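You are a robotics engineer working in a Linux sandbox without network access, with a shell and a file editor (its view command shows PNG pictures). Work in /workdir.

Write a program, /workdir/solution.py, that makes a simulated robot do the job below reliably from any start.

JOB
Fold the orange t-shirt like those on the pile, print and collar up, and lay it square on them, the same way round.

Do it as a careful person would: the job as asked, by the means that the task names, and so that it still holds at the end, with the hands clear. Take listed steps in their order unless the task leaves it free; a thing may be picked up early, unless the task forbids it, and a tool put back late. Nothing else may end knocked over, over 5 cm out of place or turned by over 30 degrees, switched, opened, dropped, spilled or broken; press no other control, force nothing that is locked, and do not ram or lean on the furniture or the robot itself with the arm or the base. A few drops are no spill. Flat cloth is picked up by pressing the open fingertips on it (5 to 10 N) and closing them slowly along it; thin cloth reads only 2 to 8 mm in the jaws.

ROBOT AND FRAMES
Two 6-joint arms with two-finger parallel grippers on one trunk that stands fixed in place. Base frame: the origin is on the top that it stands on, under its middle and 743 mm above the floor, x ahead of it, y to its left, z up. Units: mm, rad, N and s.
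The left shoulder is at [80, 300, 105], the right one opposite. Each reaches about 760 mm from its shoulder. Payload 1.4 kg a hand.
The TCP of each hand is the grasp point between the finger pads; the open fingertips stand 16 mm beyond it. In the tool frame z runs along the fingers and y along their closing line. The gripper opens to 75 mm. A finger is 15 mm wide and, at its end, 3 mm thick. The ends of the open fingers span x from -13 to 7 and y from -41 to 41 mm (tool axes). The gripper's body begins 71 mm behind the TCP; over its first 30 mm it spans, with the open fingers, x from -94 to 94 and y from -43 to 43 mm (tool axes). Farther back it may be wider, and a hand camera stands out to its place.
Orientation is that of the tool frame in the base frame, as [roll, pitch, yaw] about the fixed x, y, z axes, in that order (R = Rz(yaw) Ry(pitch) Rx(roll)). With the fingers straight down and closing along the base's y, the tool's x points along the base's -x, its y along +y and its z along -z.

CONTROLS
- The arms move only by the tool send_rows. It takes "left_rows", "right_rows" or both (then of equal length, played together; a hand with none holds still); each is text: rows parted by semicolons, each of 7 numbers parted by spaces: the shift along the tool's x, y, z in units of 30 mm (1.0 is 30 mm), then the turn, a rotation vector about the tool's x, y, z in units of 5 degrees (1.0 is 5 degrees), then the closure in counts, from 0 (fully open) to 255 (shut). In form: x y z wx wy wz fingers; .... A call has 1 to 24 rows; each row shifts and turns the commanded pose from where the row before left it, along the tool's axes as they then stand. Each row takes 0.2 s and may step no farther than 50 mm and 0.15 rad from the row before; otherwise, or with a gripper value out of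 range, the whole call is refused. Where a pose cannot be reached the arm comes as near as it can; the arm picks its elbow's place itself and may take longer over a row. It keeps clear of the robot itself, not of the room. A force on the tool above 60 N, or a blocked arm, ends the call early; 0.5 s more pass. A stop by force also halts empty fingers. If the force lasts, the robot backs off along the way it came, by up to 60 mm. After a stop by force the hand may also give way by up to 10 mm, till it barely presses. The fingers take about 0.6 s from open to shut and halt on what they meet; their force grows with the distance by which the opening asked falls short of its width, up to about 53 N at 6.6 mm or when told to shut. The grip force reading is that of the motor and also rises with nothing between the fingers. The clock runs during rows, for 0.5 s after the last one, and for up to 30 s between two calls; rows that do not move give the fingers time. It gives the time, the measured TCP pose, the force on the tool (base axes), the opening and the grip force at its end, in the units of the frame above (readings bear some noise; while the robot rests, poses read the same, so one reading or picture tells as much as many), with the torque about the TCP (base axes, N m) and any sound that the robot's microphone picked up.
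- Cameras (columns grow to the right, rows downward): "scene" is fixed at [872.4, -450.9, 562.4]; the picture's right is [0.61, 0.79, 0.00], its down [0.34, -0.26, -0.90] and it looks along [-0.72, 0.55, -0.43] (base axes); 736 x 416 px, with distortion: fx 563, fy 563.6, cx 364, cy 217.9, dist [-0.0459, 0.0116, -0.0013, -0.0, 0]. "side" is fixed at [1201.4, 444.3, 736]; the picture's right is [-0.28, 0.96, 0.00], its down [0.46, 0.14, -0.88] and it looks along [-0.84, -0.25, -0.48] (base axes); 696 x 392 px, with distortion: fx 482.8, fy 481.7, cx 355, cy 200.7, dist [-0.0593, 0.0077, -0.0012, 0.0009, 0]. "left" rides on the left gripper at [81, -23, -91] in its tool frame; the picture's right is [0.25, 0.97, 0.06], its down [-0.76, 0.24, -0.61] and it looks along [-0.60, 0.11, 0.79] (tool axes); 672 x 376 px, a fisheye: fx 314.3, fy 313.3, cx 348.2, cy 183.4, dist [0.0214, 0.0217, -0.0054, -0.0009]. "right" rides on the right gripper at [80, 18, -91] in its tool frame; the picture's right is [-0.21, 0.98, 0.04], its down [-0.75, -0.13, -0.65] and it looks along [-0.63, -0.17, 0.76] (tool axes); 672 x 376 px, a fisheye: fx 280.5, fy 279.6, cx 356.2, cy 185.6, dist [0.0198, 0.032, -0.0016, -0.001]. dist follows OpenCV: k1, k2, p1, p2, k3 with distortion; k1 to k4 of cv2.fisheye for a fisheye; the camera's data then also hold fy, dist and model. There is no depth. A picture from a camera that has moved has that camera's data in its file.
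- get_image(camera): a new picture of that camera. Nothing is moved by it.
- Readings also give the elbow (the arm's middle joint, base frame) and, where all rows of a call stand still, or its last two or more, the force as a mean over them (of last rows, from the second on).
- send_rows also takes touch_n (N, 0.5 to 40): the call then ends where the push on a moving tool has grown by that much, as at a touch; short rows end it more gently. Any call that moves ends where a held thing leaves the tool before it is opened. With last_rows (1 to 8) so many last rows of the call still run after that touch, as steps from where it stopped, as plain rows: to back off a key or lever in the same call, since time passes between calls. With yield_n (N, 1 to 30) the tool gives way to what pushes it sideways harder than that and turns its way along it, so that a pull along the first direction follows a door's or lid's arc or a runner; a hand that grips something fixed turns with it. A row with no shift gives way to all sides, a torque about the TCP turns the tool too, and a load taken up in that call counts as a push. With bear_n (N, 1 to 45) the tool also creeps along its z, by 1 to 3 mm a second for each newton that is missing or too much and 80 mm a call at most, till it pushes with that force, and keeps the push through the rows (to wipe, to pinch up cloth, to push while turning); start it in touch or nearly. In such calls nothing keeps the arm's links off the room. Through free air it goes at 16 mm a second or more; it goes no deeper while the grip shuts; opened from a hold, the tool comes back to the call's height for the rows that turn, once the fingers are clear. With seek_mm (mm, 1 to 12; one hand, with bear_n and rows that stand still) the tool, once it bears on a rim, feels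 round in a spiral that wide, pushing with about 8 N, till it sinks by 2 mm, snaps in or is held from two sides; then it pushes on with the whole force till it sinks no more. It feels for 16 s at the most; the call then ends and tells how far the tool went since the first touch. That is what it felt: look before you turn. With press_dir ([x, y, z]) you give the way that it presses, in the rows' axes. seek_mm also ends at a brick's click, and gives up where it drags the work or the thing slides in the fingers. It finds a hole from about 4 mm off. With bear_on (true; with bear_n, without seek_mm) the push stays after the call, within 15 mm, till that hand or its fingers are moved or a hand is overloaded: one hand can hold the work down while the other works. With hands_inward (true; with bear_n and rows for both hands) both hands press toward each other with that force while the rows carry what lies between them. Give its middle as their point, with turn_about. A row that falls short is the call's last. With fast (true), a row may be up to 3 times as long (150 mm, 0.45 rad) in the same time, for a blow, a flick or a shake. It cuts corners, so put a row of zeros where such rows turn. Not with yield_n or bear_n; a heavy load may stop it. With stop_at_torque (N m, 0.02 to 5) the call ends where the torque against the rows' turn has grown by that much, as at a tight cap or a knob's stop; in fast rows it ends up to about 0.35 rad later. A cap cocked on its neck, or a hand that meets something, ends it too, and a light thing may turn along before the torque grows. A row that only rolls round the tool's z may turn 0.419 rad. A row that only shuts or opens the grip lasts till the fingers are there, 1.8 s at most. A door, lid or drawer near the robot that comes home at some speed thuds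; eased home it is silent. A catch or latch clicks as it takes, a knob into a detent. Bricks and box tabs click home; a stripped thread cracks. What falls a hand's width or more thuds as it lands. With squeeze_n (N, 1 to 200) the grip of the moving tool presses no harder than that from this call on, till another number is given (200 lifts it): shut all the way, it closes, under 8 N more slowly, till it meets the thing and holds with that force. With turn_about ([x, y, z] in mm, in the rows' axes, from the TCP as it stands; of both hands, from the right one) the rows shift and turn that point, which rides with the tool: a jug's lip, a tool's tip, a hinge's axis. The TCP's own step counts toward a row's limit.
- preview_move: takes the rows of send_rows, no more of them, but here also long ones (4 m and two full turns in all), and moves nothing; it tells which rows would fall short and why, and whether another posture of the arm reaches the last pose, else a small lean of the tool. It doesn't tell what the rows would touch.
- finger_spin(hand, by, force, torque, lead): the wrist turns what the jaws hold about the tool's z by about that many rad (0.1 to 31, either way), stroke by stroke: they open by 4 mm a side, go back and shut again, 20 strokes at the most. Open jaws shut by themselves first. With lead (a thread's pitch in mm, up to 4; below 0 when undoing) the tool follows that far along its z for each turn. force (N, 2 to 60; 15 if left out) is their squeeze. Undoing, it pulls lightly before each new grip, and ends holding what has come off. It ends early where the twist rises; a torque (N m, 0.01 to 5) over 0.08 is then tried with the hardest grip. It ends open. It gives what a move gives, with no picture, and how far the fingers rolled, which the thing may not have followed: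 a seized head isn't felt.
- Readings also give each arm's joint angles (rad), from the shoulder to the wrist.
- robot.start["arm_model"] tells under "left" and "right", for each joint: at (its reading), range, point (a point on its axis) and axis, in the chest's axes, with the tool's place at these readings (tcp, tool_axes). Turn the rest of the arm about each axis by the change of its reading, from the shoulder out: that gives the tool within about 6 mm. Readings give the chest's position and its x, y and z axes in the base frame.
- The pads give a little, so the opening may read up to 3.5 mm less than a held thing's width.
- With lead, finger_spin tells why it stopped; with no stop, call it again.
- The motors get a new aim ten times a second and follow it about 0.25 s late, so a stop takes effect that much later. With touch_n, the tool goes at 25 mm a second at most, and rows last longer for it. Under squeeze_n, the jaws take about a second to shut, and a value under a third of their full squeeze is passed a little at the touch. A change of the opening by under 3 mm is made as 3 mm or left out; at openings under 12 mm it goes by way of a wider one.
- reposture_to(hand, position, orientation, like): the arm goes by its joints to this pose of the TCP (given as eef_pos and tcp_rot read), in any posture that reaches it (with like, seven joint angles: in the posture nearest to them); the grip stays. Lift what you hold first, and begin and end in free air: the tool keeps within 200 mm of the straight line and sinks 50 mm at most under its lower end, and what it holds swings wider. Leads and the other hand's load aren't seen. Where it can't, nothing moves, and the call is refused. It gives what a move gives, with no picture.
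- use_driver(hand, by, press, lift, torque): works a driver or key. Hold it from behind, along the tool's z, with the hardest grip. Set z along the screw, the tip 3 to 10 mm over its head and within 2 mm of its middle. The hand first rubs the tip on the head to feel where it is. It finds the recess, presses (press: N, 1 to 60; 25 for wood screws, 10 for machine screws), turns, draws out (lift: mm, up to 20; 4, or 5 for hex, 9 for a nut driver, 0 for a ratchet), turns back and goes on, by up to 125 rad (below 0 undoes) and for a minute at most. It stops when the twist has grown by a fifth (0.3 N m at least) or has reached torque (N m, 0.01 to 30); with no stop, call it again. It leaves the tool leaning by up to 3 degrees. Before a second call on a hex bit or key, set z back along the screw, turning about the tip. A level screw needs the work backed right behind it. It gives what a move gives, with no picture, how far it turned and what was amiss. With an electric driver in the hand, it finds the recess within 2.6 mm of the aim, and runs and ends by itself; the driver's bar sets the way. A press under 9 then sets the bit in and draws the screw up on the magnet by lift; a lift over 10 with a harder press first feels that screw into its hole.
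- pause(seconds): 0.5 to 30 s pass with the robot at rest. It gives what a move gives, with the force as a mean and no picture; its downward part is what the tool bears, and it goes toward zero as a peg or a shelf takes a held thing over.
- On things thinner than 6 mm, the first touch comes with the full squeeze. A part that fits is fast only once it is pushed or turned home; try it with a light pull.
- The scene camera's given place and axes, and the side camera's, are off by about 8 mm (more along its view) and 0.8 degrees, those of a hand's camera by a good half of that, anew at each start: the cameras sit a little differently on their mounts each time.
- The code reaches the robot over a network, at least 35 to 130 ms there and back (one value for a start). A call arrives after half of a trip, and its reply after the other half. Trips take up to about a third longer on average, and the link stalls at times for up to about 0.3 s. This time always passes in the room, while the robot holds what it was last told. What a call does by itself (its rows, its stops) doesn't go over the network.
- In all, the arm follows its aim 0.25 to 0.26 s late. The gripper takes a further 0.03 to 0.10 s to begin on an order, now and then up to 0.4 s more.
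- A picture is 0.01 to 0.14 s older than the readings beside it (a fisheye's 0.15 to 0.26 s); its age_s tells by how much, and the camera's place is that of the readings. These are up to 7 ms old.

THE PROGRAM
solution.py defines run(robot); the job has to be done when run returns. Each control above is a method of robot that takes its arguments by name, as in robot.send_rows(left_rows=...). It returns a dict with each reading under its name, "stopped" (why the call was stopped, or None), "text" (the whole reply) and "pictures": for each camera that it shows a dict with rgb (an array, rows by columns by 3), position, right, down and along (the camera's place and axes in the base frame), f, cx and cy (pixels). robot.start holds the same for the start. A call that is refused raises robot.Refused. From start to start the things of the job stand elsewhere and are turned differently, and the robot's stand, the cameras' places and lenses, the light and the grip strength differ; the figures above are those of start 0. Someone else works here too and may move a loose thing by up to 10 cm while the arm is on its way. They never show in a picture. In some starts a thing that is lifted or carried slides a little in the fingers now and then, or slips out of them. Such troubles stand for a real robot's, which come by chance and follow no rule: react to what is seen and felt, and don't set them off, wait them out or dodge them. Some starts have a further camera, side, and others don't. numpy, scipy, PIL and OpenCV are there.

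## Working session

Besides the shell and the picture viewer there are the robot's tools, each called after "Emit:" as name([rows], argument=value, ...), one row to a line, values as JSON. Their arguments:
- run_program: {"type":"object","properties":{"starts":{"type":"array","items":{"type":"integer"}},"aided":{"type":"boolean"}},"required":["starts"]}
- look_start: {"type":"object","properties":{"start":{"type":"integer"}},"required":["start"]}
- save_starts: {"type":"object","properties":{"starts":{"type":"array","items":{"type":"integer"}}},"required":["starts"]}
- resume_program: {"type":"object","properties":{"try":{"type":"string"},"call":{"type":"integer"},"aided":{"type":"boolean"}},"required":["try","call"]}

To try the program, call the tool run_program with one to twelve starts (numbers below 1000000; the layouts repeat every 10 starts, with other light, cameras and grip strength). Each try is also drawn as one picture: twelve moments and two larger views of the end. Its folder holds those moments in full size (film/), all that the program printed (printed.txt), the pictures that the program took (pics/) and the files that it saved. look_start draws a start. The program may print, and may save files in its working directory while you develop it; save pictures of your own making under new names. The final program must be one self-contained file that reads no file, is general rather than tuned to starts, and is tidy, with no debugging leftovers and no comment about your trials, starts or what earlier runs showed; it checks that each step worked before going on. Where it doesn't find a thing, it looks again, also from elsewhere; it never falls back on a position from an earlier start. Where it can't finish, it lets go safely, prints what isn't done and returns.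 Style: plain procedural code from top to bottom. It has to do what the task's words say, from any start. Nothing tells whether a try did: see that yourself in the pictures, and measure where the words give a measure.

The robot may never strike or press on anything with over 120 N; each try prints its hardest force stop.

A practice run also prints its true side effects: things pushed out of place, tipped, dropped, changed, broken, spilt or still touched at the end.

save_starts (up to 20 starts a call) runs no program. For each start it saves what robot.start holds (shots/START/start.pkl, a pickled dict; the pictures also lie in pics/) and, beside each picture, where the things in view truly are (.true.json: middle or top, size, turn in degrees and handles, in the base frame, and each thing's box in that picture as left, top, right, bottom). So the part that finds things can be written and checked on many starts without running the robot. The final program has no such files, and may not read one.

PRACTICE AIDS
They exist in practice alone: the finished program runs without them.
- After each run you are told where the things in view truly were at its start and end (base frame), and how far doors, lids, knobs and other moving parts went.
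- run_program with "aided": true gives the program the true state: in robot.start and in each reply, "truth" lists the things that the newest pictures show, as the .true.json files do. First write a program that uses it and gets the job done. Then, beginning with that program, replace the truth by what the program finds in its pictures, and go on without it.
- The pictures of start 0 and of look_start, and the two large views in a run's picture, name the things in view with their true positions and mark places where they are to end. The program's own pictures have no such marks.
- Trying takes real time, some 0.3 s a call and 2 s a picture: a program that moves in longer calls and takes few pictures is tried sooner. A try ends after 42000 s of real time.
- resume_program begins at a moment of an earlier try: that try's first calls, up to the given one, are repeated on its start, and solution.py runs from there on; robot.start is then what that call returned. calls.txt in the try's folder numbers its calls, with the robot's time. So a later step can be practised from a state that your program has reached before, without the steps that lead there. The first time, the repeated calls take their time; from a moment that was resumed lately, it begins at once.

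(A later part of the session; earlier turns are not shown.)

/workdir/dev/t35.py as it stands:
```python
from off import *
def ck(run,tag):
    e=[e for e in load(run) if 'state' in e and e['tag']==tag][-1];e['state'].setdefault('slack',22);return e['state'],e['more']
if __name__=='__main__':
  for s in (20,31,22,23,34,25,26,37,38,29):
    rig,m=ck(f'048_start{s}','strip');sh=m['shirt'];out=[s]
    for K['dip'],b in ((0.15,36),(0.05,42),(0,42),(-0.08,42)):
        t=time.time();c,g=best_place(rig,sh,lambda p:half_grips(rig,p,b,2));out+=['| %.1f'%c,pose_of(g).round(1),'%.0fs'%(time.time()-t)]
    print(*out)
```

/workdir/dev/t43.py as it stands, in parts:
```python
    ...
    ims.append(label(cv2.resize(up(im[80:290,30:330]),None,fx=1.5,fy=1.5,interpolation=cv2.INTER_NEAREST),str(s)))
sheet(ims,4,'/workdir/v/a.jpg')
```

```bash
cd /workdir/dev && cat ../src/g_stack.py
```

```text
# ---------------------------------------------------------------- carrying the folded shirt to the pile

SCOOP_TILT = 1.24
SCOOP_DEPTH = 76.0
SCOOP_OVERRUN = 14.0
PIN_PRESS = 4.0
TRAIL = 45.0
PACKET_IN_JAWS = (3.8, 15.0)


def scoop_pose(rig, hold, packet, height, opening=0.0, back=0.0, along=0.0, steep=0.0):
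    """Fingertips and tool axes for a hold on the packet's collar end, with the lower finger so high over the table.

    From its place under the packet, that finger stands `back` along itself and `along` the packet; steep tips it forward.
    """
    out = packet["angle"] + hold["skew"]
    R = turn(np.r_[left_of(heading(out)), 0] * SCOOP_TILT) @ tool_axes(out + hold["flip"])
    R = turn(np.r_[left_of(heading(packet["angle"])), 0] * -steep) @ R
    lower = np.r_[spot(packet, hold["at"] + [along, 0]) + back * heading(out), rig["table"] + 3 + height]
    return lower + R[:, 1] * np.sign(R[2, 1]) * opening / 2, R


def scoop_way(rig, hold, packet, stops, force=0.0):
    """A way through stops that each give the arguments of scoop_pose."""
    hand = hold["hand"]
    return [(pressing(hand, joints_for(rig, hand, *scoop_pose(rig, hold, packet, *stop), level=300 * (stop[1] > 0)), force), stop[1]) for stop in stops]


def lifting_stops(hold):
    """The stops that lift the packet by its collar end till it hangs over all that stands on the table."""
    steep = min(hold["steep"], 0.3)
    return [(60, 0, 0, 0, steep / 2), (110, 0, 0, 0, steep), (hold["hang"] + 105, 0, 0, 0, steep)]


def laying_stops(hold, top):
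    """The stops that trail the hanging fold onto the far end of a place so high, while they lead the collar down in an arc."""
    hang = hold["hang"]
    arc = [(top + 6 + (hang - 12) * np.sin(t * np.pi / 2), (25 - hang) * (1 - np.cos(t * np.pi / 2)) - TRAIL * t) for t in np.linspace(0.95, 0, 7)]
    return [(height, 0, 0, hold["ahead"] + along, hold["steep"]) for height, along in [(top + hang + 30, arc[0][1] - 5), *arc]]


def leaving_stops(hold, top):
    """The stops that open the fingers over a place so high and draw them out; steep fingers are drawn out upward."""
    return [(top + height + (opening / 4 + back) * max(hold["steep"] - 0.3, 0), opening, back, hold["ahead"], hold["steep"])
            for height, opening, back in ((4, 25, 0), (1, 50, 0), (0, 60, 10), (0, 60, 35), (2, 60, 60), (8, 60, 80), (16, 60, 95), (80, 60, 95))]


def make_hold(packet, hand, flip, skew, steep):
    """A hold on the packet's collar end, with the fingers skew to the packet's length, and tipped forward by steep once it is lifted."""
    length, inward = packet["size"][0], SCOOP_DEPTH * np.cos(skew)
    return {"hand": hand, "flip": flip, "skew": skew, "steep": steep, "at": np.array([length / 2 - inward, -4 * np.sin(skew)]),
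            "hang": length - inward, "ahead": min(23 - 18 * steep, 18) - 4 * abs(skew)}


def laying_place(rig, hold):
    """The pile, turned against the twist with which the packet hangs from skew fingers."""
    return moved(rig["pile"], pose_of(rig["pile"]) - [0, 0, 0.07 * hold["skew"]])


def choose_hold(rig, packet):
    """The hand, and the way in which it takes the packet at its collar end, that suit the pile's place and the table best."""
    cleared = {**rig, "free": depth_in(morph((rig["free"] > 0) | pile_part(rig, PLAN, BOARD_RIM + 15), cv2.MORPH_CLOSE, 4), PLAN["step"])}

    def cost(hold):
        place = laying_place(rig, hold)
        stops = laying_stops(hold, place["top"])[::7] + leaving_stops(hold, place["top"])[-2:-1]
        q = inverse(hold["hand"], *map(np.array, zip(*(scoop_pose(rig, hold, place, *stop) for stop in stops))))
        strain = ((overreach(q, 0.03) / [0.15, 0.05, 0.2]) ** 2).sum() + crowding(cleared, arm_balls(hold["hand"], q)).sum()
        return strain + 5 * hold["skew"] ** 2 + 6 * abs(hold["steep"] - 0.3)

    slants = list(itertools.product(np.linspace(-0.8, 0.8, 17), (0.15, 0.3, 0.45, 0.65, 0.85, 1.05)))
    holds = [min((make_hold(packet, hand, flip, *slant) for slant in slants), key=cost) for hand, flip in itertools.product(HANDS, (0, np.pi))]
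    holds = [hold for hold in holds if cost(hold) < min(map(cost, holds)) + 4]
    return min(holds, key=lambda hold: cost(hold) + 0.5 * best_place(rig, packet, lambda placed: scoop_grips(rig, hold, placed))[0])


def scoop_grips(rig, hold, packet):
    """The grip that slides one finger under the packet and lifts it, and the other hand's, which keeps the packet from sliding off."""
    stops = [(20, 75, back, 0, 0) for back in (SCOOP_DEPTH + 25, 40, 0)] + lifting_stops({**hold, "hang": 65})
    tips, axes = zip(*(scoop_pose(rig, hold, packet, *stop) for stop in stops))
    under = make_grip(tips, 75, (axes[0][None], np.zeros(1)), turn_of(axes @ axes[0].T))
    at = np.r_[spot(packet, (30 - packet["size"][0] / 2, 0)), rig["table"] + 8]
    pin = make_grip([at], 70, pinch_axes(packet["angle"] + np.pi / 2, (-0.4, 0, 0.4)))
    return [{**under, "hand": hold["hand"]}, {**pin, "stays": 6}]


def carrying_way(rig, hold, packet):
    """The way that lifts the packet and carries it toward the pile's far end."""
    hand, height = hold["hand"], lifting_stops(hold)[-1][0]
    way = scoop_way(rig, hold, packet, lifting_stops(hold))
    end = scoop_way(rig, hold, laying_place(rig, hold), laying_stops(hold, rig["pile"]["top"])[:1])
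    for q in np.linspace(way[-1][0], end[0][0], 11)[1:]:
        tip, R = tip_pose(rig, hand, q)
        way.append((joints_for(rig, hand, np.r_[tip[:2], rig["table"] + height], R, q), 0))
    return way


def out_of_way(rig, hand, way):
    """The arm drawn in, and turned so that it stands clear of the other hand's way and of what that hand carries."""
    passed = arm_balls(OTHER[hand], np.array([q for q, _ in way]))
    passed = np.vstack([*passed, passed[:, -1] + [0, 0, -70, 75]])
    q = np.array([[bearing, shoulder, *PARKED[2:5], rig["joints"][hand][5]] for bearing in np.linspace(-1.3, 1.3, 27) for shoulder in (0, -0.2)])
    balls = arm_balls(hand, q)
    misses = np.minimum([gap(balls, passed) - 60, room_gap(rig, balls), own_gap(balls) - 30], 0)
    return q[((misses ** 2).sum(0) / 400 + 0.3 * q[:, 0] ** 2 - 3 * q[:, 1]).argmin()]


def scoop(rig, hold, packet, plan):
    """Slides one finger under the packet and shuts the other on it. Tells whether the whole packet is held."""
    hand, other, start = hold["hand"], OTHER[hold["hand"]], SCOOP_DEPTH + 25
    down = scoop_way(rig, hold, packet, [(height, 75, start) for height in (70, 40, 18, 6)])
    pin = [(pressing(other, joints_for(rig, other, plan[other]["tips"][0] + height * UP, plan[other]["R"], level=300), force), 70)
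           for height, force in ((100, 0), (50, 0), (15, 0), (0, PIN_PRESS))]
    under = scoop_way(rig, hold, packet, [(0, 75, back) for back in (start + 0.1, *np.linspace(start, -SCOOP_OVERRUN, 13), 0.1 - SCOOP_OVERRUN, -SCOOP_OVERRUN / 2, 0.1)], 2.0)
    shut = scoop_way(rig, hold, packet, [(4, 60), (9, 45), (14, 30), (18, 15), (20, 0), (20.1, 0), (20.2, 0)])
    if approach(rig, {hand: down[0][0], other: pin[0][0]}, {hand: 75, other: 70}) and not disturbed(rig, rig["free"] > 0, 20):
        away = pin[::-1] + lifted_way(rig, other, pin[0][0], out_of_way(rig, other, carrying_way(rig, hold, packet)), 70)
        if all(follow(rig, ways) for ways in ({other: pin}, {hand: down + under}, {other: away}, {hand: shut})) and holding(rig, hand, *PACKET_IN_JAWS):
            return True
        follow(rig, {hand: scoop_way(rig, hold, packet, [(10, 75, back) for back in (0, 0.1, start / 2, start)])} if rig["opening"][hand] < 75 else {hand: down[2:3]})
    rig["failed"].append(plan)
    rise(rig, plan)
    return False


def lay(rig, hold, place, top):
    """Lays the packet on a place so high and slides the finger out. Tells whether the hand got down; if not, it keeps its hold."""
    way = scoop_way(rig, hold, place, laying_stops(hold, top))
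    if not any(follow(rig, {hold["hand"]: way[first:]}, 0.5) for first in (0, 2, 5)):
        return False
    if not follow(rig, {hold["hand"]: scoop_way(rig, hold, place, leaving_stops(hold, top))}, 0.7):
        follow(rig, {hold["hand"]: scoop_way(rig, hold, place, leaving_stops(hold, top + 20)[4:])}, 0.7)
    return True


def carry(rig, hold, packet):
    """Carries the packet to the pile and lays it there. If anything is amiss on the way, it is laid back. Tells whether it is on the pile."""
    hand, pile, way = hold["hand"], laying_place(rig, hold), carrying_way(rig, hold, packet)
    over = all(follow(rig, {hand: part}, 0.7) and holding(rig, hand, 0.7 * PACKET_IN_JAWS[0]) for part in (way[:1], way[1:3], way[3:]))
    if over and not disturbed(rig, pile_part(rig, PLAN, 0), pile["top"], carrying=True) and lay(rig, hold, pile, pile["top"]):
        return True
    reached = np.argmin([np.abs(q - rig["joints"][hand]).sum() for q, _ in way])
    follow(rig, {hand: way[max(reached, 2):1:-1]}, 0.7)
    lay(rig, hold, packet, 0.0)
    return False


def stack(rig, packet):
    """Lays the packet on the pile, the same way round as the shirts there."""
    for _ in range(4):
        centre = rig["pile"]["centre"]
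        find_pile(rig, look_around(rig, nearer_hand(centre), centre, WIDE_STANDS), packet)
        packet = see_packet(rig, packet)
        hold = choose_hold(rig, packet)
        packet, plan = make_room(rig, packet, lambda placed: scoop_grips(rig, hold, placed), see_packet)
        if scoop(rig, hold, packet, plan) and carry(rig, hold, packet):
            return
    raise Unfinished("the folded shirt is not on the pile")


def check_pile(rig):
    """Looks whether the pile has grown by a shirt that lies square on it."""
    pile = rig["pile"]
    grown = see_folded(rig, pile["centre"], pile["top"] + 28, 28, pile["angle"])
    if grown is None or grown["top"] < pile["top"] + 12 or grown["print"] < 1000:
        raise Unfinished("the shirt does not lie on the pile with its print up")
    offset = np.abs(local_of(pile, grown["centre"])) + np.abs(grown["size"] - pile["size"]) / 2
    if offset.max() > 25 or abs(wrap(grown["angle"] - pile["angle"])) > 0.25:
        raise Unfinished("the shirt does not lie square on the pile")


# ---------------------------------------------------------------- the job

def withdraw(rig):
    """Lets go of whatever is still held, and parks the arms."""
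    holders = [hand for hand in HANDS if rig["opening"][hand] == 0 and holding(rig, hand)]
    if holders:
        let_go(rig, holders)
    travel(rig, {hand: parked(rig, hand) for hand in HANDS})


def run(robot):
    rig = make_rig(robot)
    try:
        shirt = find_things(rig)
        shirt = fold_sides(rig, shirt)
        packet = fold_half(rig, shirt)
        stack(rig, packet)
        check_pile(rig)
        print("The shirt is folded and lies on the pile.")
    except (Unfinished, robot.Refused) as trouble:
        print("Not done: %s." % trouble)
    withdraw(rig)
```

```bash
cd /workdir/dev && diff -rq ../src src_087; wc ../solution.py; tail -5 ../solution.py; awk '{ if (length($0)>140) a++; if (length($0)>130) b++; if (length($0)>120) c++ } END {print a, b, c}' ../solution.py; for d in ../runs/087_*; do echo $(basename $d) $(tail -1 $d/printed.txt | cut -c1-100) $(wc -l < $d/calls.txt) $(tail -1 $d/calls.txt | cut -c1-40); done; cat L.sh; cat ev.py
```

```text
 1719 11841 88456 ../solution.py
        check_pile(rig)
        print("The shirt is folded and lies on the pile.")
    except (Unfinished, robot.Refused) as trouble:
        print("Not done: %s." % trouble)
    withdraw(rig)
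27 72 142
087_start83 382 382 492.0 s send_rows
087_start87 332 332 438.7 s send_rows
087_start90 431 431 574.2 s send_rows
087_start91 360 360 507.0 s send_rows
087_start92 358 358 474.5 s send_rows
087_start93 330 330 450.7 s send_rows
087_start94 356 356 480.1 s send_rows
087_start95 410 410 534.2 s send_rows
087_start96 527 527 706.6 s send_rows
087_start97 359 359 482.9 s send_rows
087_start98 330 330 429.8 s send_rows
087_start99 334 334 464.5 s send_rows
# L.sh RUN START [from-pattern] [lines]
sed -n "/${3:-variant}/,\$p" /workdir/runs/$1_start$2/dbg.txt | grep -v "None \['stops so far" | sed 's/array//g;s/np.float64//g;s/out of reach, approached as far as the arm can//g;s/  */ /g;s/\. / /g;s/(\[/[/g;s/\])/]/g' | cut -c1-${W:-220} | head -${4:-40}
import re
from off import *
# ev.py RUN[,RUN] : true measures in the pile's frame
def quad(P,t):
    c=local_of(P,np.array(t['corners'])[:,:2]);m=c.mean(0);return c[np.argsort(np.arctan2(*(c-m).T[::-1]))]   # (-,-) (+,-) (+,+) (-,+)
for run in sys.argv[1].split(','):
  for d in sorted(glob.glob(f'/workdir/runs/{run}_*'),key=lambda s:s[-1]):
    L=pickle.load(open(d+'/log.pkl','rb'));txt=open(d+'/dbg.txt').read();T=truths(L)
    h=re.findall(r"hold \{(.*)\}",txt);laid=[e for e in L if 'map' in e and e['tag']=='laid']
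    if not laid: print(d.split('start')[1],'not laid',re.findall(r'(?:Not done|Error): (.*)',txt));continue
    h=eval('{%s}'%h[-1],{'np':np,'array':np.array})
    l=laid[-1]['lines'][1];a0=angle_of(l[1]-l[0]);a=np.radians(T['shirt board']['yaw']+90);a+=np.pi*(abs(wrap(a-a0))>2);p=T['folded club t-shirt']
    P={'centre':np.array(p['centre'][:2]),'angle':a,'scale':1};o=T['orange club t-shirt'];q,r=quad(P,o),quad(P,p)
    ang=lambda q:np.degrees(angle_of(q[1]+q[2]-q[0]-q[3]));f=lambda x:' '.join('%d'%round(v) for v in np.ravel(x))
    print('%4s'%d.split('start')[1],h['hand'][0],' '.join('%.1f'%h.get(k,9) for k in ('flip','skew','steep')),'| mean',f(local_of(P,o['centre'][:2])),'| neck',f(local_of(P,o['neck'][:2])),'| corners',', '.join(map(f,q)),'| turn',f(ang(q)),'| z',f([o['centre'][2]-p['top_z'],o['top_z']-p['top_z']]),'open',o['lies_open'],*(['| pile',', '.join(map(f,r))] if len(sys.argv)>2 else []))
```

Emit:
run_program(starts=[200,201,202,203,204,205,206,207,208,209,210,214])

```text
start 200: the program ran to its end; ended at 542 s after 405 calls; force stops 0; side effects: none; picture: runs/088_start200/film.png
truly, at the start (base frame, mm): orange club t-shirt middle [310.0, 100.0, 0.0], its own corners (two of the hem, then the upper outer ends) [[530.0, -12.0, -1.0], [263.0, -149.0, -1.0], [224.0, 72.0, 16.0], [459.0, 297.0, -1.0]], the middle of its top edge [219.0, 258.0, -1.0], 96% lying open; shirt basket middle [515.0, 448.0, 29.0], turned 28.0 degrees; folded club t-shirt middle [667.0, 202.0, 38.0]; folded club t-shirt middle [663.0, 204.0, 18.0]; shirt board middle [664.0, 204.0, 3.0], turned 13.0 degrees
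truly, at the end (base frame, mm): orange club t-shirt middle [665.0, 191.0, 62.0], its own corners (two of the hem, then the upper outer ends) [[638.0, 277.0, 65.0], [679.0, 283.0, 69.0], [620.0, 201.0, 70.0], [653.0, 229.0, 56.0]], the middle of its top edge [646.0, 284.0, 67.0], 26% lying open; shirt basket middle [515.0, 448.0, 29.0], turned 28.0 degrees; folded club t-shirt middle [667.0, 202.0, 37.0]; folded club t-shirt middle [663.0, 204.0, 18.0]; shirt board middle [664.0, 204.0, 3.0], turned 13.0 degrees
The shirt is folded and lies on the pile.

start 201: the program ran to its end; ended at 503 s after 374 calls; force stops 0; side effects: none; picture: runs/088_start201/film.png
truly, at the start (base frame, mm): orange club t-shirt middle [317.0, 246.0, -3.0], its own corners (two of the hem, then the upper outer ends) [[100.0, 114.0, -4.0], [126.0, 414.0, -3.0], [438.0, 466.0, -2.0], [398.0, 7.0, -2.0]], the middle of its top edge [497.0, 230.0, -4.0], 100% lying open; folded club t-shirt middle [428.0, 577.0, 35.0]; folded club t-shirt middle [425.0, 574.0, 16.0]; shirt board middle [425.0, 575.0, 0.0], turned 84.0 degrees; shirt basket middle [119.0, 616.0, 27.0], turned 87.0 degrees
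truly, at the end (base frame, mm): orange club t-shirt middle [430.0, 574.0, 57.0], its own corners (two of the hem, then the upper outer ends) [[338.0, 576.0, 63.0], [351.0, 600.0, 57.0], [411.0, 525.0, 59.0], [400.0, 539.0, 53.0]], the middle of its top edge [340.0, 596.0, 59.0], 25% lying open; folded club t-shirt middle [428.0, 577.0, 35.0]; folded club t-shirt middle [425.0, 574.0, 16.0]; shirt board middle [425.0, 575.0, 0.0], turned 84.0 degrees
The shirt is folded and lies on the pile.

start 202: the program ran to its end; ended at 459 s after 350 calls; force stops 0; side effects: none; picture: runs/088_start202/film.png
truly, at the start (base frame, mm): orange club t-shirt middle [296.0, 81.0, -7.0], its own corners (two of the hem, then the upper outer ends) [[44.0, 112.0, -8.0], [250.0, 331.0, -8.0], [525.0, 177.0, 5.0], [211.0, -155.0, -6.0]], the middle of its top edge [427.0, -42.0, -8.0], 100% lying open; shirt basket middle [399.0, 475.0, 23.0], turned 19.0 degrees; folded club t-shirt middle [609.0, 242.0, 32.0]; folded club t-shirt middle [605.0, 241.0, 12.0]; shirt board middle [605.0, 242.0, -3.0], turned 58.0 degrees
truly, at the end (base frame, mm): orange club t-shirt middle [615.0, 236.0, 56.0], its own corners (two of the hem, then the upper outer ends) [[541.0, 276.0, 58.0], [558.0, 297.0, 57.0], [567.0, 205.0, 63.0], [586.0, 250.0, 46.0]], the middle of its top edge [541.0, 290.0, 52.0], 25% lying open; folded club t-shirt middle [609.0, 242.0, 31.0]; shirt basket middle [399.0, 475.0, 23.0], turned 19.0 degrees; folded club t-shirt middle [605.0, 241.0, 12.0]; shirt board middle [605.0, 242.0, -3.0], turned 58.0 degrees
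The shirt is folded and lies on the pile.

start 203: the program ran to its end; ended at 608 s after 447 calls; force stops 0; side effects: none; picture: runs/088_start203/film.png
truly, at the start (base frame, mm): orange club t-shirt middle [316.0, 165.0, -7.0], its own corners (two of the hem, then the upper outer ends) [[563.0, 224.0, -8.0], [426.0, 4.0, -8.0], [135.0, -10.0, -8.0], [311.0, 415.0, -7.0]], the middle of its top edge [149.0, 233.0, -8.0], 100% lying open; folded club t-shirt middle [602.0, 398.0, 31.0]; folded club t-shirt middle [598.0, 396.0, 12.0]; shirt board middle [598.0, 397.0, -4.0], turned 75.0 degrees; shirt basket middle [360.0, 562.0, 23.0], turned 59.0 degrees
truly, at the end (base frame, mm): orange club t-shirt middle [625.0, 398.0, 56.0], its own corners (two of the hem, then the upper outer ends) [[532.0, 400.0, 59.0], [571.0, 466.0, 59.0], [625.0, 406.0, 46.0], [626.0, 447.0, 64.0]], the middle of its top edge [539.0, 432.0, 64.0], 24% lying open; folded club t-shirt middle [601.0, 398.0, 31.0]; folded club t-shirt middle [598.0, 396.0, 12.0]; shirt board middle [598.0, 397.0, -4.0], turned 75.0 degrees; shirt basket middle [360.0, 562.0, 23.0], turned 59.0 degrees
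The shirt is folded and lies on the pile.

start 204: the program ran to its end; ended at 506 s after 394 calls; force stops 0; side effects: none; picture: runs/088_start204/film.png
truly, at the start (base frame, mm): orange club t-shirt middle [327.0, -59.0, -1.0], its own corners (two of the hem, then the upper outer ends) [[504.0, -242.0, -1.0], [205.0, -282.0, -1.0], [86.0, 11.0, 0.0], [542.0, 72.0, 0.0]], the middle of its top edge [304.0, 120.0, -1.0], 100% lying open; shirt basket middle [671.0, 164.0, 30.0], turned 9.0 degrees; folded club t-shirt middle [671.0, -139.0, 38.0]; folded club t-shirt middle [666.0, -138.0, 19.0]; shirt board middle [667.0, -137.0, 3.0], turned 31.0 degrees
truly, at the end (base frame, mm): orange club t-shirt middle [672.0, -145.0, 62.0], its own corners (two of the hem, then the upper outer ends) [[612.0, -87.0, 70.0], [660.0, -62.0, 69.0], [662.0, -88.0, 63.0], [699.0, -101.0, 76.0]], the middle of its top edge [625.0, -62.0, 64.0], 26% lying open; folded club t-shirt middle [670.0, -139.0, 37.0]; folded club t-shirt middle [666.0, -138.0, 18.0]; shirt board middle [667.0, -137.0, 3.0], turned 31.0 degrees; shirt basket middle [671.0, 164.0, 30.0], turned 9.0 degrees
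The shirt is folded and lies on the pile.

start 205: the program ran to its end; ended at 575 s after 425 calls; force stops 0; side effects: none; picture: runs/088_start205/film.png
truly, at the start (base frame, mm): orange club t-shirt middle [316.0, 153.0, -3.0], its own corners (two of the hem, then the upper outer ends) [[72.0, 101.0, -4.0], [193.0, 377.0, -4.0], [429.0, 189.0, 15.0], [323.0, -92.0, -4.0]], the middle of its top edge [484.0, 89.0, -4.0], 99% lying open; folded club t-shirt middle [502.0, 456.0, 35.0]; folded club t-shirt middle [499.0, 453.0, 15.0]; shirt board middle [499.0, 454.0, 0.0], turned 83.0 degrees; shirt basket middle [249.0, 554.0, 26.0], turned 78.0 degrees
truly, at the end (base frame, mm): orange club t-shirt middle [512.0, 448.0, 59.0], its own corners (two of the hem, then the upper outer ends) [[415.0, 419.0, 61.0], [431.0, 476.0, 61.0], [487.0, 407.0, 70.0], [470.0, 460.0, 52.0]], the middle of its top edge [423.0, 465.0, 61.0], 26% lying open; folded club t-shirt middle [502.0, 456.0, 34.0]; folded club t-shirt middle [499.0, 453.0, 15.0]; shirt board middle [499.0, 454.0, 0.0], turned 83.0 degrees; shirt basket middle [249.0, 554.0, 26.0], turned 78.0 degrees
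The shirt is folded and lies on the pile.

start 206: the program ran to its end; ended at 712 s after 549 calls; force stops 0; side effects: none; picture: runs/088_start206/film.png
truly, at the start (base frame, mm): orange club t-shirt middle [317.0, -236.0, -3.0], its own corners (two of the hem, then the upper outer ends) [[321.0, -490.0, -4.0], [207.0, -314.0, 22.0], [181.0, -23.0, -3.0], [561.0, -283.0, -3.0]], the middle of its top edge [416.0, -88.0, -4.0], 100% lying open; folded club t-shirt middle [565.0, -538.0, 35.0]; folded club t-shirt middle [564.0, -534.0, 16.0]; shirt board middle [565.0, -534.0, 0.0], turned -32.0 degrees; shirt basket middle [741.0, -307.0, 27.0], turned -36.0 degrees
truly, at the end (base frame, mm): orange club t-shirt middle [554.0, -555.0, 62.0], its own corners (two of the hem, then the upper outer ends) [[585.0, -472.0, 66.0], [639.0, -499.0, 63.0], [520.0, -523.0, 59.0], [597.0, -539.0, 58.0]], the middle of its top edge [606.0, -479.0, 72.0], 24% lying open; folded club t-shirt middle [565.0, -538.0, 35.0]; folded club t-shirt middle [564.0, -534.0, 16.0]; shirt board middle [565.0, -534.0, 0.0], turned -32.0 degrees; shirt basket middle [741.0, -307.0, 27.0], turned -36.0 degrees
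The shirt is folded and lies on the pile.

start 207: the program ran to its end; ended at 456 s after 347 calls; force stops 0; side effects: none; picture: runs/088_start207/film.png
truly, at the start (base frame, mm): orange club t-shirt middle [320.0, -131.0, -6.0], its own corners (two of the hem, then the upper outer ends) [[463.0, -337.0, 1.0], [166.0, -333.0, -7.0], [92.0, -26.0, -6.0], [551.0, -35.0, -5.0]], the middle of its top edge [323.0, 49.0, -7.0], 100% lying open; folded club t-shirt middle [581.0, -291.0, 32.0]; folded club t-shirt middle [578.0, -287.0, 13.0]; shirt board middle [580.0, -287.0, -3.0], turned -14.0 degrees; shirt basket middle [711.0, -37.0, 24.0], turned -10.0 degrees
truly, at the end (base frame, mm): orange club t-shirt middle [583.0, -294.0, 56.0], its own corners (two of the hem, then the upper outer ends) [[588.0, -203.0, 56.0], [604.0, -206.0, 59.0], [603.0, -255.0, 53.0], [624.0, -298.0, 61.0]], the middle of its top edge [598.0, -202.0, 60.0], 24% lying open; folded club t-shirt middle [581.0, -290.0, 32.0]; folded club t-shirt middle [578.0, -287.0, 13.0]; shirt board middle [580.0, -287.0, -3.0], turned -14.0 degrees; shirt basket middle [711.0, -37.0, 24.0], turned -10.0 degrees
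The shirt is folded and lies on the pile.

start 208: the program ran to its end; ended at 511 s after 395 calls; force stops 0; side effects: none; picture: runs/088_start208/film.png
truly, at the start (base frame, mm): orange club t-shirt middle [321.0, 184.0, -6.0], its own corners (two of the hem, then the upper outer ends) [[575.0, 197.0, -6.0], [409.0, -55.0, -6.0], [109.0, 47.0, -5.0], [363.0, 432.0, -5.0]], the middle of its top edge [170.0, 283.0, -6.0], 100% lying open; folded club t-shirt middle [587.0, 413.0, 33.0]; folded club t-shirt middle [583.0, 410.0, 14.0]; shirt board middle [583.0, 411.0, -2.0], turned 81.0 degrees; shirt basket middle [332.0, 605.0, 25.0], turned 64.0 degrees
truly, at the end (base frame, mm): orange club t-shirt middle [594.0, 404.0, 56.0], its own corners (two of the hem, then the upper outer ends) [[506.0, 388.0, 62.0], [523.0, 433.0, 59.0], [553.0, 373.0, 57.0], [572.0, 450.0, 58.0]], the middle of its top edge [500.0, 420.0, 55.0], 27% lying open; folded club t-shirt middle [585.0, 413.0, 32.0]; folded club t-shirt middle [583.0, 410.0, 13.0]; shirt board middle [583.0, 411.0, -2.0], turned 81.0 degrees; shirt basket middle [332.0, 605.0, 25.0], turned 64.0 degrees
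The shirt is folded and lies on the pile.

start 209: the program ran to its end; ended at 485 s after 346 calls; force stops 0; side effects: none; picture: runs/088_start209/film.png
truly, at the start (base frame, mm): orange club t-shirt middle [322.0, 261.0, -6.0], its own corners (two of the hem, then the upper outer ends) [[565.0, 330.0, -7.0], [459.0, 48.0, -7.0], [166.0, 125.0, -8.0], [304.0, 510.0, -7.0]], the middle of its top edge [153.0, 321.0, -7.0], 100% lying open; folded club t-shirt middle [519.0, 613.0, 32.0]; folded club t-shirt middle [516.0, 610.0, 12.0]; shirt board middle [516.0, 611.0, -3.0], turned 85.0 degrees; shirt basket middle [219.0, 672.0, 23.0], turned 81.0 degrees
truly, at the end (base frame, mm): orange club t-shirt middle [549.0, 613.0, 54.0], its own corners (two of the hem, then the upper outer ends) [[459.0, 619.0, 55.0], [465.0, 631.0, 56.0], [511.0, 593.0, 50.0], [533.0, 656.0, 58.0]], the middle of its top edge [461.0, 628.0, 60.0], 24% lying open; folded club t-shirt middle [517.0, 613.0, 31.0]; folded club t-shirt middle [516.0, 610.0, 12.0]; shirt board middle [516.0, 611.0, -3.0], turned 85.0 degrees
The shirt is folded and lies on the pile.

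start 210: the program ran to its end; ended at 523 s after 395 calls; force stops 0; side effects: none; picture: runs/088_start210/film.png
truly, at the start (base frame, mm): orange club t-shirt middle [310.0, 100.0, 0.0], its own corners (two of the hem, then the upper outer ends) [[530.0, -12.0, -1.0], [263.0, -149.0, -1.0], [224.0, 72.0, 16.0], [459.0, 297.0, -1.0]], the middle of its top edge [219.0, 258.0, -1.0], 96% lying open; shirt basket middle [515.0, 448.0, 29.0], turned 28.0 degrees; folded club t-shirt middle [667.0, 202.0, 38.0]; folded club t-shirt middle [663.0, 204.0, 18.0]; shirt board middle [664.0, 204.0, 3.0], turned 13.0 degrees
truly, at the end (base frame, mm): orange club t-shirt middle [664.0, 199.0, 61.0], its own corners (two of the hem, then the upper outer ends) [[634.0, 284.0, 69.0], [660.0, 302.0, 65.0], [615.0, 187.0, 68.0], [669.0, 220.0, 53.0]], the middle of its top edge [651.0, 285.0, 69.0], 25% lying open; shirt basket middle [515.0, 448.0, 29.0], turned 28.0 degrees; folded club t-shirt middle [667.0, 202.0, 37.0]; folded club t-shirt middle [663.0, 204.0, 18.0]; shirt board middle [664.0, 204.0, 3.0], turned 13.0 degrees
The shirt is folded and lies on the pile.

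start 214: the program ran to its end; ended at 462 s after 348 calls; force stops 0; side effects: none; picture: runs/088_start214/film.png
truly, at the start (base frame, mm): orange club t-shirt middle [327.0, -59.0, -1.0], its own corners (two of the hem, then the upper outer ends) [[504.0, -242.0, -1.0], [205.0, -282.0, -1.0], [86.0, 11.0, 0.0], [542.0, 72.0, 0.0]], the middle of its top edge [304.0, 120.0, -1.0], 100% lying open; shirt basket middle [671.0, 164.0, 30.0], turned 9.0 degrees; folded club t-shirt middle [671.0, -139.0, 38.0]; folded club t-shirt middle [666.0, -138.0, 19.0]; shirt board middle [667.0, -137.0, 3.0], turned 31.0 degrees
truly, at the end (base frame, mm): orange club t-shirt middle [678.0, -151.0, 64.0], its own corners (two of the hem, then the upper outer ends) [[605.0, -89.0, 67.0], [699.0, -53.0, 54.0], [644.0, -134.0, 55.0], [715.0, -103.0, 69.0]], the middle of its top edge [635.0, -59.0, 55.0], 26% lying open; folded club t-shirt middle [670.0, -139.0, 38.0]; folded club t-shirt middle [666.0, -138.0, 18.0]; shirt board middle [667.0, -137.0, 3.0], turned 31.0 degrees; shirt basket middle [671.0, 164.0, 30.0], turned 9.0 degrees
The shirt is folded and lies on the pile.
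```

```bash
cd /workdir && cp solution.py dev/solution_088.py && ls runs/088_start209 runs/088_start209/film && ls runs/088_start209/pics | tail -60 | grep png | tr '\n' ' '; tail -40 runs/088_start209/calls.txt | tr '\n' ';'; cat runs/088_start209/pics/$(ls runs/088_start209/pics | grep json | tail -1) | head -c 1200
```

```text
runs/088_start209:
calls.txt
film
film.png
pics
printed.txt
solution.py

runs/088_start209/film:
00_0s.png
01_36s.png
02_58s.png
03_107s.png
04_136s.png
05_185s.png
06_216s.png
07_285s.png
08_354s.png
09_411s.png
10_439s.png
11_485s.png
291_scene.png 292_side.png 295_left.png 298_left.png 301_left.png 304_left.png 307_left.png 310_left.png 314_left.png 317_left.png 320_left.png 323_left.png 324_scene.png 325_side.png 330_scene.png 331_side.png 337_right.png 340_right.png 343_right.png 346_right.png 347_scene.png 348_side.png 352_scene.png 353_side.png 362_scene.png 363_side.png 368_left.png 371_left.png 374_left.png 377_left.png 307 432.2 s pause;308 432.3 s get_image;309 433.9 s send_rows;310 435.0 s pause;311 435.1 s get_image;312 436.7 s send_rows;313 437.8 s pause;314 437.9 s get_image;315 438.9 s get_image;316 439.1 s get_image;317 439.6 s preview_move;318 441.9 s send_rows;319 442.6 s send_rows;320 442.7 s get_image;321 442.9 s get_image;322 444.5 s send_rows;323 449.3 s send_rows;324 452.3 s send_rows;325 454.4 s send_rows;326 455.4 s send_rows;327 457.2 s send_rows;328 462.6 s send_rows;329 464.6 s send_rows;330 464.7 s get_image;331 464.8 s get_image;332 468.6 s send_rows;333 471.1 s send_rows;334 472.7 s send_rows;335 473.8 s pause;336 473.9 s get_image;337 475.6 s send_rows;338 476.6 s pause;339 476.7 s get_image;340 478.6 s send_rows;341 479.7 s pause;342 479.8 s get_image;343 481.4 s send_rows;344 482.5 s pause;345 482.6 s get_image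;346 485.2 s send_rows;{"position": [481.5, 489.7, 351.0], "right": [-0.2578, -0.8789, -0.4014], "down": [-0.9446, 0.1418, 0.2961], "along": [-0.2032, 0.4555, -0.8667], "f": 305.4, "cx": 354.2, "cy": 186.2, "fy": 304.5, "dist": [0.0335, 0.0297, -0.0028, -0.0008], "model": "fisheye", "age_s": 0.184}
```

View /workdir/runs/088_start209/film.png

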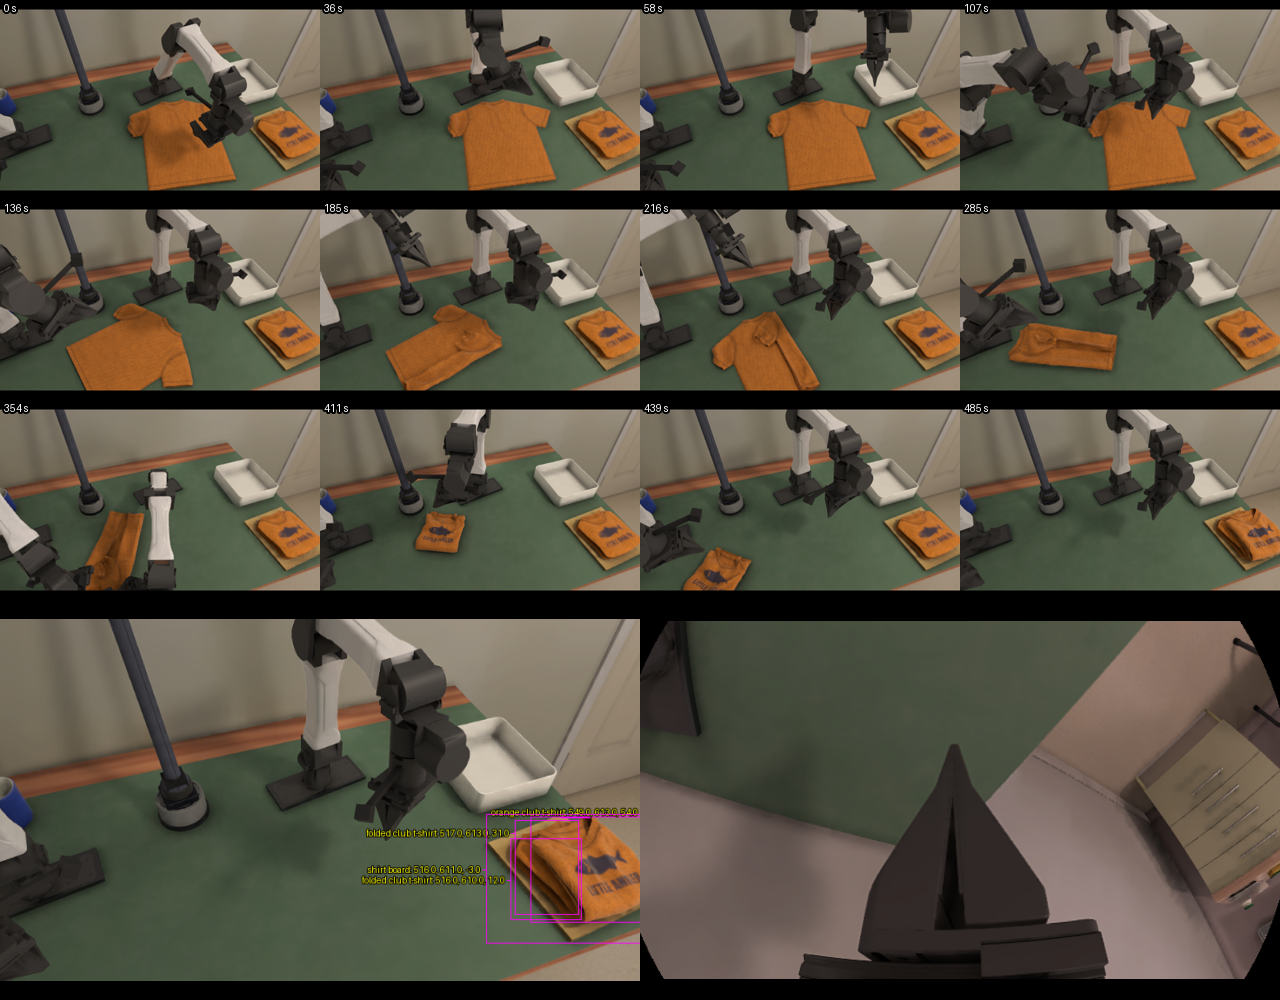

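```bash
cd /workdir/dev && cat > fin.py <<'E'
import sys,glob,cv2,numpy as np
# fin.py RUN starts n [width]: the last n hand pictures of clean runs
run,starts,n=sys.argv[1],sys.argv[2].split(','),[int(k) for k in sys.argv[3].split(',')];w=int(sys.argv[4]) if len(sys.argv)>4 else 672
cols=int(sys.argv[5]) if len(sys.argv)>5 else len(n)
ims=[]
for s in starts:
    f=sorted(glob.glob(f'/workdir/runs/{run}_start{s}/pics/*.png'))
    for k in n:
        im=cv2.imread(f[k]);im=cv2.resize(im,(w,w*376//672),interpolation=cv2.INTER_AREA if w<672 else cv2.INTER_CUBIC);cv2.putText(im,s+' '+f[k].split('/')[-1],(3,16),0,0.55,(0,255,255),1);ims.append(im)
while len(ims)%cols: ims.append(ims[0]*0)
cv2.imwrite('/workdir/v/a.jpg',np.vstack([np.hstack(ims[i:i+cols]) for i in range(0,len(ims),cols)]),[1,88])
E
python fin.py 088 209,203,206 -4,-3,-2,-1 480
```

```text
(no output)
```

View /workdir/v/a.jpg

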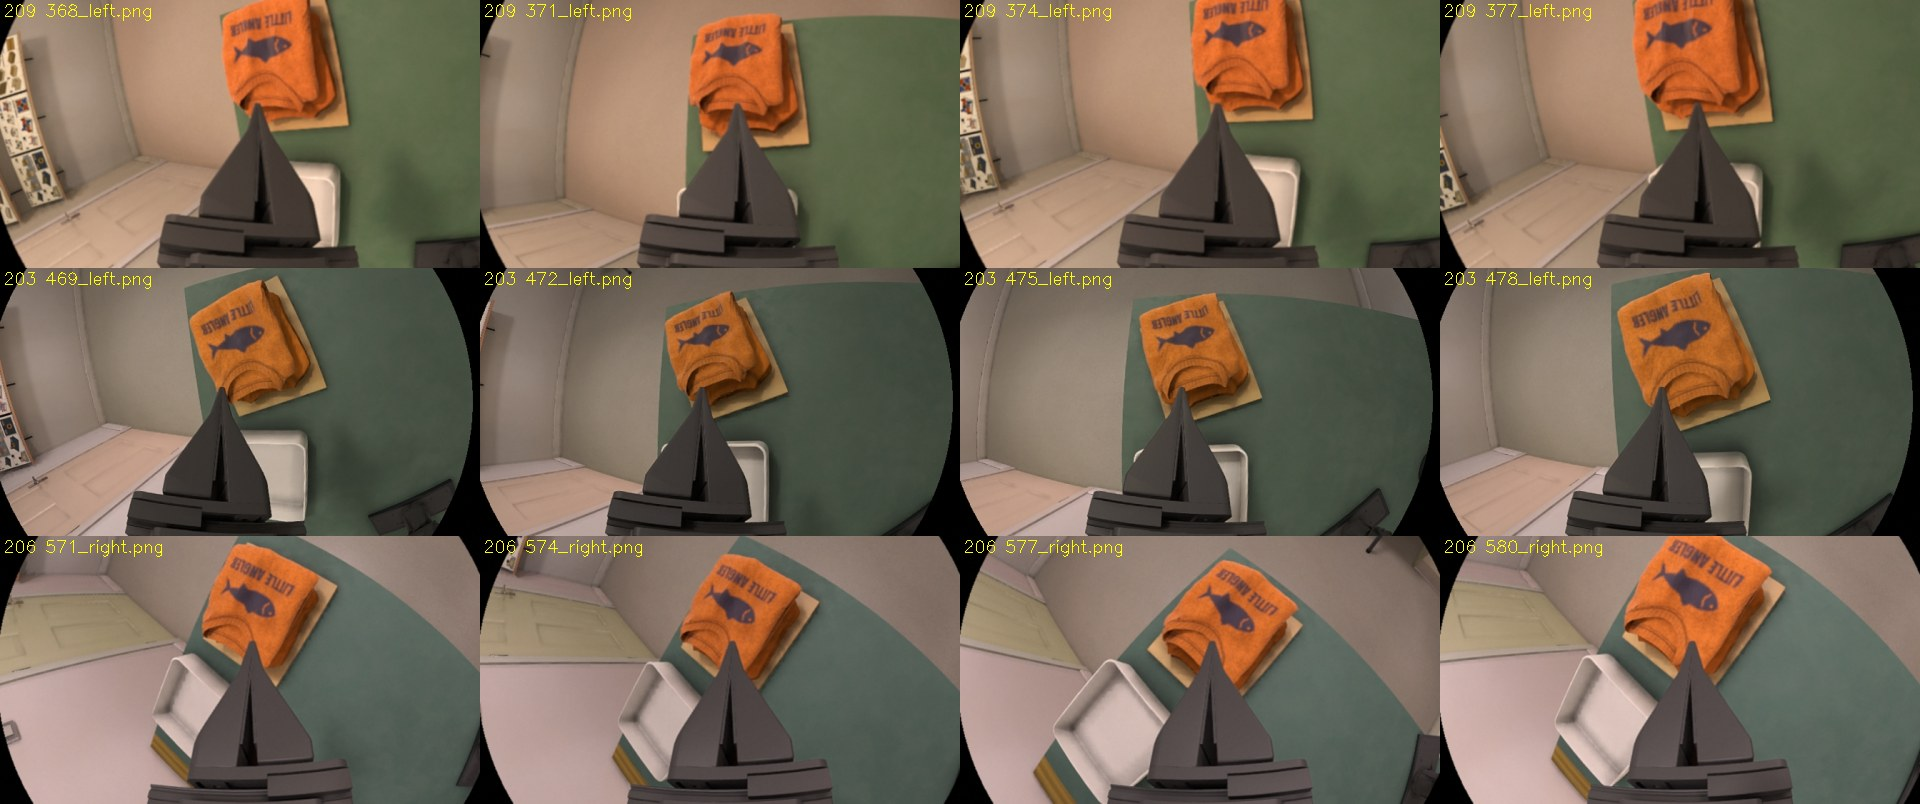

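```bash
cd /workdir/dev && cat mk.py && cat w.py | cut -c1-260 && cat e9.py | cut -c1-260 && cat t56.py && cat off.py | cut -c1-240
```

```text
import sys,glob,json,os,pickle,zlib,base64
keys={tuple(int(round(v)) for v in json.load(open(f))['position']):int(f.split('/')[3]) for f in glob.glob('/workdir/shots/*/pics/000_scene.json')}
text=''.join(open(f).read() for f in sorted(glob.glob('/workdir/src/*.py')))
names=[a for a in sys.argv[1:] if '=' not in a];o=dict(a.split('=',1) for a in sys.argv[1:] if '=' in a)
if names:
    text+=''.join(open(f'/workdir/dev/{n}.py').read() for n in ['spy']+names)+f'\nKEYS={keys}\n'
    cks=[]
    for c in filter(None,o.pop('ck','').split(',')):
        run,tag=c.split(':');L=pickle.load(open(f'/workdir/runs/{run}/log.pkl','rb'))
        i=[k for k,e in enumerate(L) if 'state' in e and tag in (e['tag'],str(e['call']))][-1]
        th={t['name']:t for e in L[:i] for t in sorted(e.get('truth') or [],key=lambda t:t['centre'][2])}
        cks.append({'clock':[e['reply']['clock'] for e in L[:i] if 'reply' in e][-1],**L[i],'truth':th})
    text+='CKS=%r\nP=%r\n'%(base64.b85encode(zlib.compress(pickle.dumps(cks))),{k:eval(v) for k,v in o.items()})
open('/workdir/solution.py','w').write(text)

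def bare(t): return {k: v for k, v in t.items() if k != 'chart'}
def brief(t): return t and '(%d,%d) %d' % (*t['centre'], np.degrees(wrap(t['angle']))) + ''.join(' %s %s' % (k, np.round(t[k], 2)) for k in ('scale', 'covered', 'size', 'top', 'peak', 'beyond', 'print') if k in t)
def mark(rig, tag, **more):
    rig['reply'] = rig['robot'].pause(seconds=0.5)
    if 'pile' in rig: rig['pile'] = bare(rig['pile'])
    checkpoint(rig, tag, **{k: bare(v) for k, v in more.items()}); LOG[-1]['clock'] = rig['reply']['clock']
def hook(name, before=None, after=None):
    f = globals()[name]
    def g(*a, **k):
        if before: before(*a, **k)
        r = f(*a, **k)
        if after: after(r, *a, **k)
        return r
    globals()[name] = g
STAGE = ['flat']
def facts(tag):
    print('   ', tag, [(t['centre'], t.get('top_z')) for t in (LOG[-1].get('truth') or []) if 't-shirt' in t['name']])
def stage(n): STAGE[0] = TAG[0] = n
def saw(s, rig, *a):
    if not s: return print('saw nothing')
    keep_map(s['chart'], STAGE[0], [spot(s, s['outline'])] + ([spot(rig['pile'], rig['pile']['outline'])[[0, 1, -2, -1]]] if STAGE[0] == 'laid' else [])); say(rig, STAGE[0] + ' seen', []); print('   ', brief(s))
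    if 'sides' in s: print('    edges', [[int(edge_from(s, (v, 0), (0, d))[1]) for v in (-180, -100, 0, 80, 150)] for d in (-1, 1)])
def chosen(p, rig, plans, limit):
    print('choose %.1f limit %.1f' % (plans[0][0], limit), p and ([round(c, 1) for c, x in plans if x is p], {h: (g['tips'][0][:2].round(), g['R'][:, 1], g['R'][:, 2]) for h, g in p.items()}))
hook('see_shirt', after=saw); hook('see_folded', after=saw); hook('choose', after=chosen)
hook('find_pile', lambda *a: stage('pile'), lambda *a: stage('flat'))
hook('check_pile', lambda *a: stage('laid'))
hook('best_place', after=lambda r, *a: print('best place %.1f' % r[0], brief(r[1])[:16]))
hook('slide', lambda *a: stage('slid'), lambda r, rig, *a: print('slide', r))
hook('pinch', after=lambda r, rig, plan: say(rig, 'pinch %s' % r, plan))
hook('lead', after=lambda r, rig, plan, *a: (say(rig, 'lead %s' % r, plan), snap(rig, 'lead', ['scene', 'side']) if P.get('pics') else 0))
hook('fold', lambda *a: stage('fold'))
hook('choose_hold', after=lambda r, *a: print('hold', r))
hook('scoop', lambda rig, h, p, *a: mark(rig, 'scoop', packet=p), lambda r, rig, h, *a: (say(rig, 'scooped', [h['hand']]), snap(rig, 'scooped', ['scene', 'side', h['hand']]), facts('scooped')))
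hook('lay', lambda rig, h, *a: say(rig, 'above', [h['hand']]), after=lambda r, rig, h, *a: (say(rig, 'laid', [h['hand']]), stage('laid')))
hook('fold_sides', lambda rig, s: mark(rig, 'flat', shirt=s))
hook('fold_half', lambda rig, s: mark(rig, 'strip', shirt=s))
hook('stack', lambda rig, p: mark(rig, 'packet', packet=p))
hook('stretch_grips', after=lambda r, rig, s: print('short %.0f slack %.0f area %d' % (r[0], rig['slack'], s['cloth'].sum())))
def lay_watch(rig, hold, place, top):
    if not P.get('steps'): return
    stops = laying_stops(hold, top)
    snap(rig, 'above', [hold['hand'], 'scene', 'side'])
hook('lay', lay_watch)

def main(rig):
    pop_variant(); globals().update({k: v for k, v in P.items() if k.isupper()})
    job(rig['robot'])
from t35 import *
# pile as measured against the truth, and the laid shirt's offset
for run in sys.argv[1:]:
  for d in sorted(glob.glob(f'/workdir/runs/{run}_*'),key=lambda s:s[-1]):
    L=pickle.load(open(d+'/log.pkl','rb'));i=[k for k,e in enumerate(L) if 'state' in e and e['tag']=='scoop']
    if not i: continue
    e=L[i[-1]];P=e['state']['pile'];pk=e['more']['packet'];T=truths(L[:i[-1]]);p=T['folded club t-shirt'];o=T['orange club t-shirt'];o2=truths(L)['orange club t-shirt']
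    f=lambda x:' '.join('%4d'%round(v) for v in np.ravel(x));a=np.radians(T['shirt board']['yaw']+90)
    print(d[-11:],'true pile in seen',f(local_of(P,p['centre'][:2])),f(np.degrees(wrap(2*(a-P['angle']))/2)),'size',f(P['size']),'| true packet in seen',f(local_of(pk,o['centre'][:2])),'| laid in seen',f(local_of(P,o2['centre'][:2])),'| top',f([P['top']+e['state']['table']-p['top_z']]))
import sys,time,glob
from lg import load,sheet,label
for f in sorted(glob.glob('/workdir/src/*.py')): exec(compile(open(f).read(),f,'exec'))
np.set_printoptions(precision=2,suppress=True,linewidth=200)
def blank():
    return dict(flaws={'left':np.zeros(45),'right':np.zeros(45),'scene':np.zeros(6),'side':np.zeros(6)},mount={},orange={},ties=[],table=-5.,fixed={},first={h:np.array([0,.45,1.33,1.38,0,0]) for h in HANDS},joints={h:PARKED.copy() for h in 
def truths(L):
    return {t['name']:t for e in L for t in sorted(e.get('truth') or [],key=lambda t:t['centre'][2])}
def views_of(rig,L):
    V=[]
    for e in L:
        if 'pic' in e:
            rig['reply']=e['reply'];V.append(make_view(rig,e['cam'],e['pic']));V[-1]['tag']=e['tag'];V[-1]['truth']=truths([e])
    return V
def px(grid,p): return tuple(((np.array(p[:2])-grid['corner'])/grid['step']).round().astype(int)[::-1].tolist())
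def up(im): return np.ascontiguousarray(im[::-1,::-1])
import pickle
def calibrated(s):
    L=load(f'007_start{s}');rig,plays=pickle.load(open(f'/tmp/cal{s}.pkl','rb'));rig.update({k:blank()[k] for k in ('fixed','first','joints')});V=views_of(rig,L)
    for v,p in zip(V,plays): v['play']=p;place_view(rig,v)
    return rig,V,truths(L)
```

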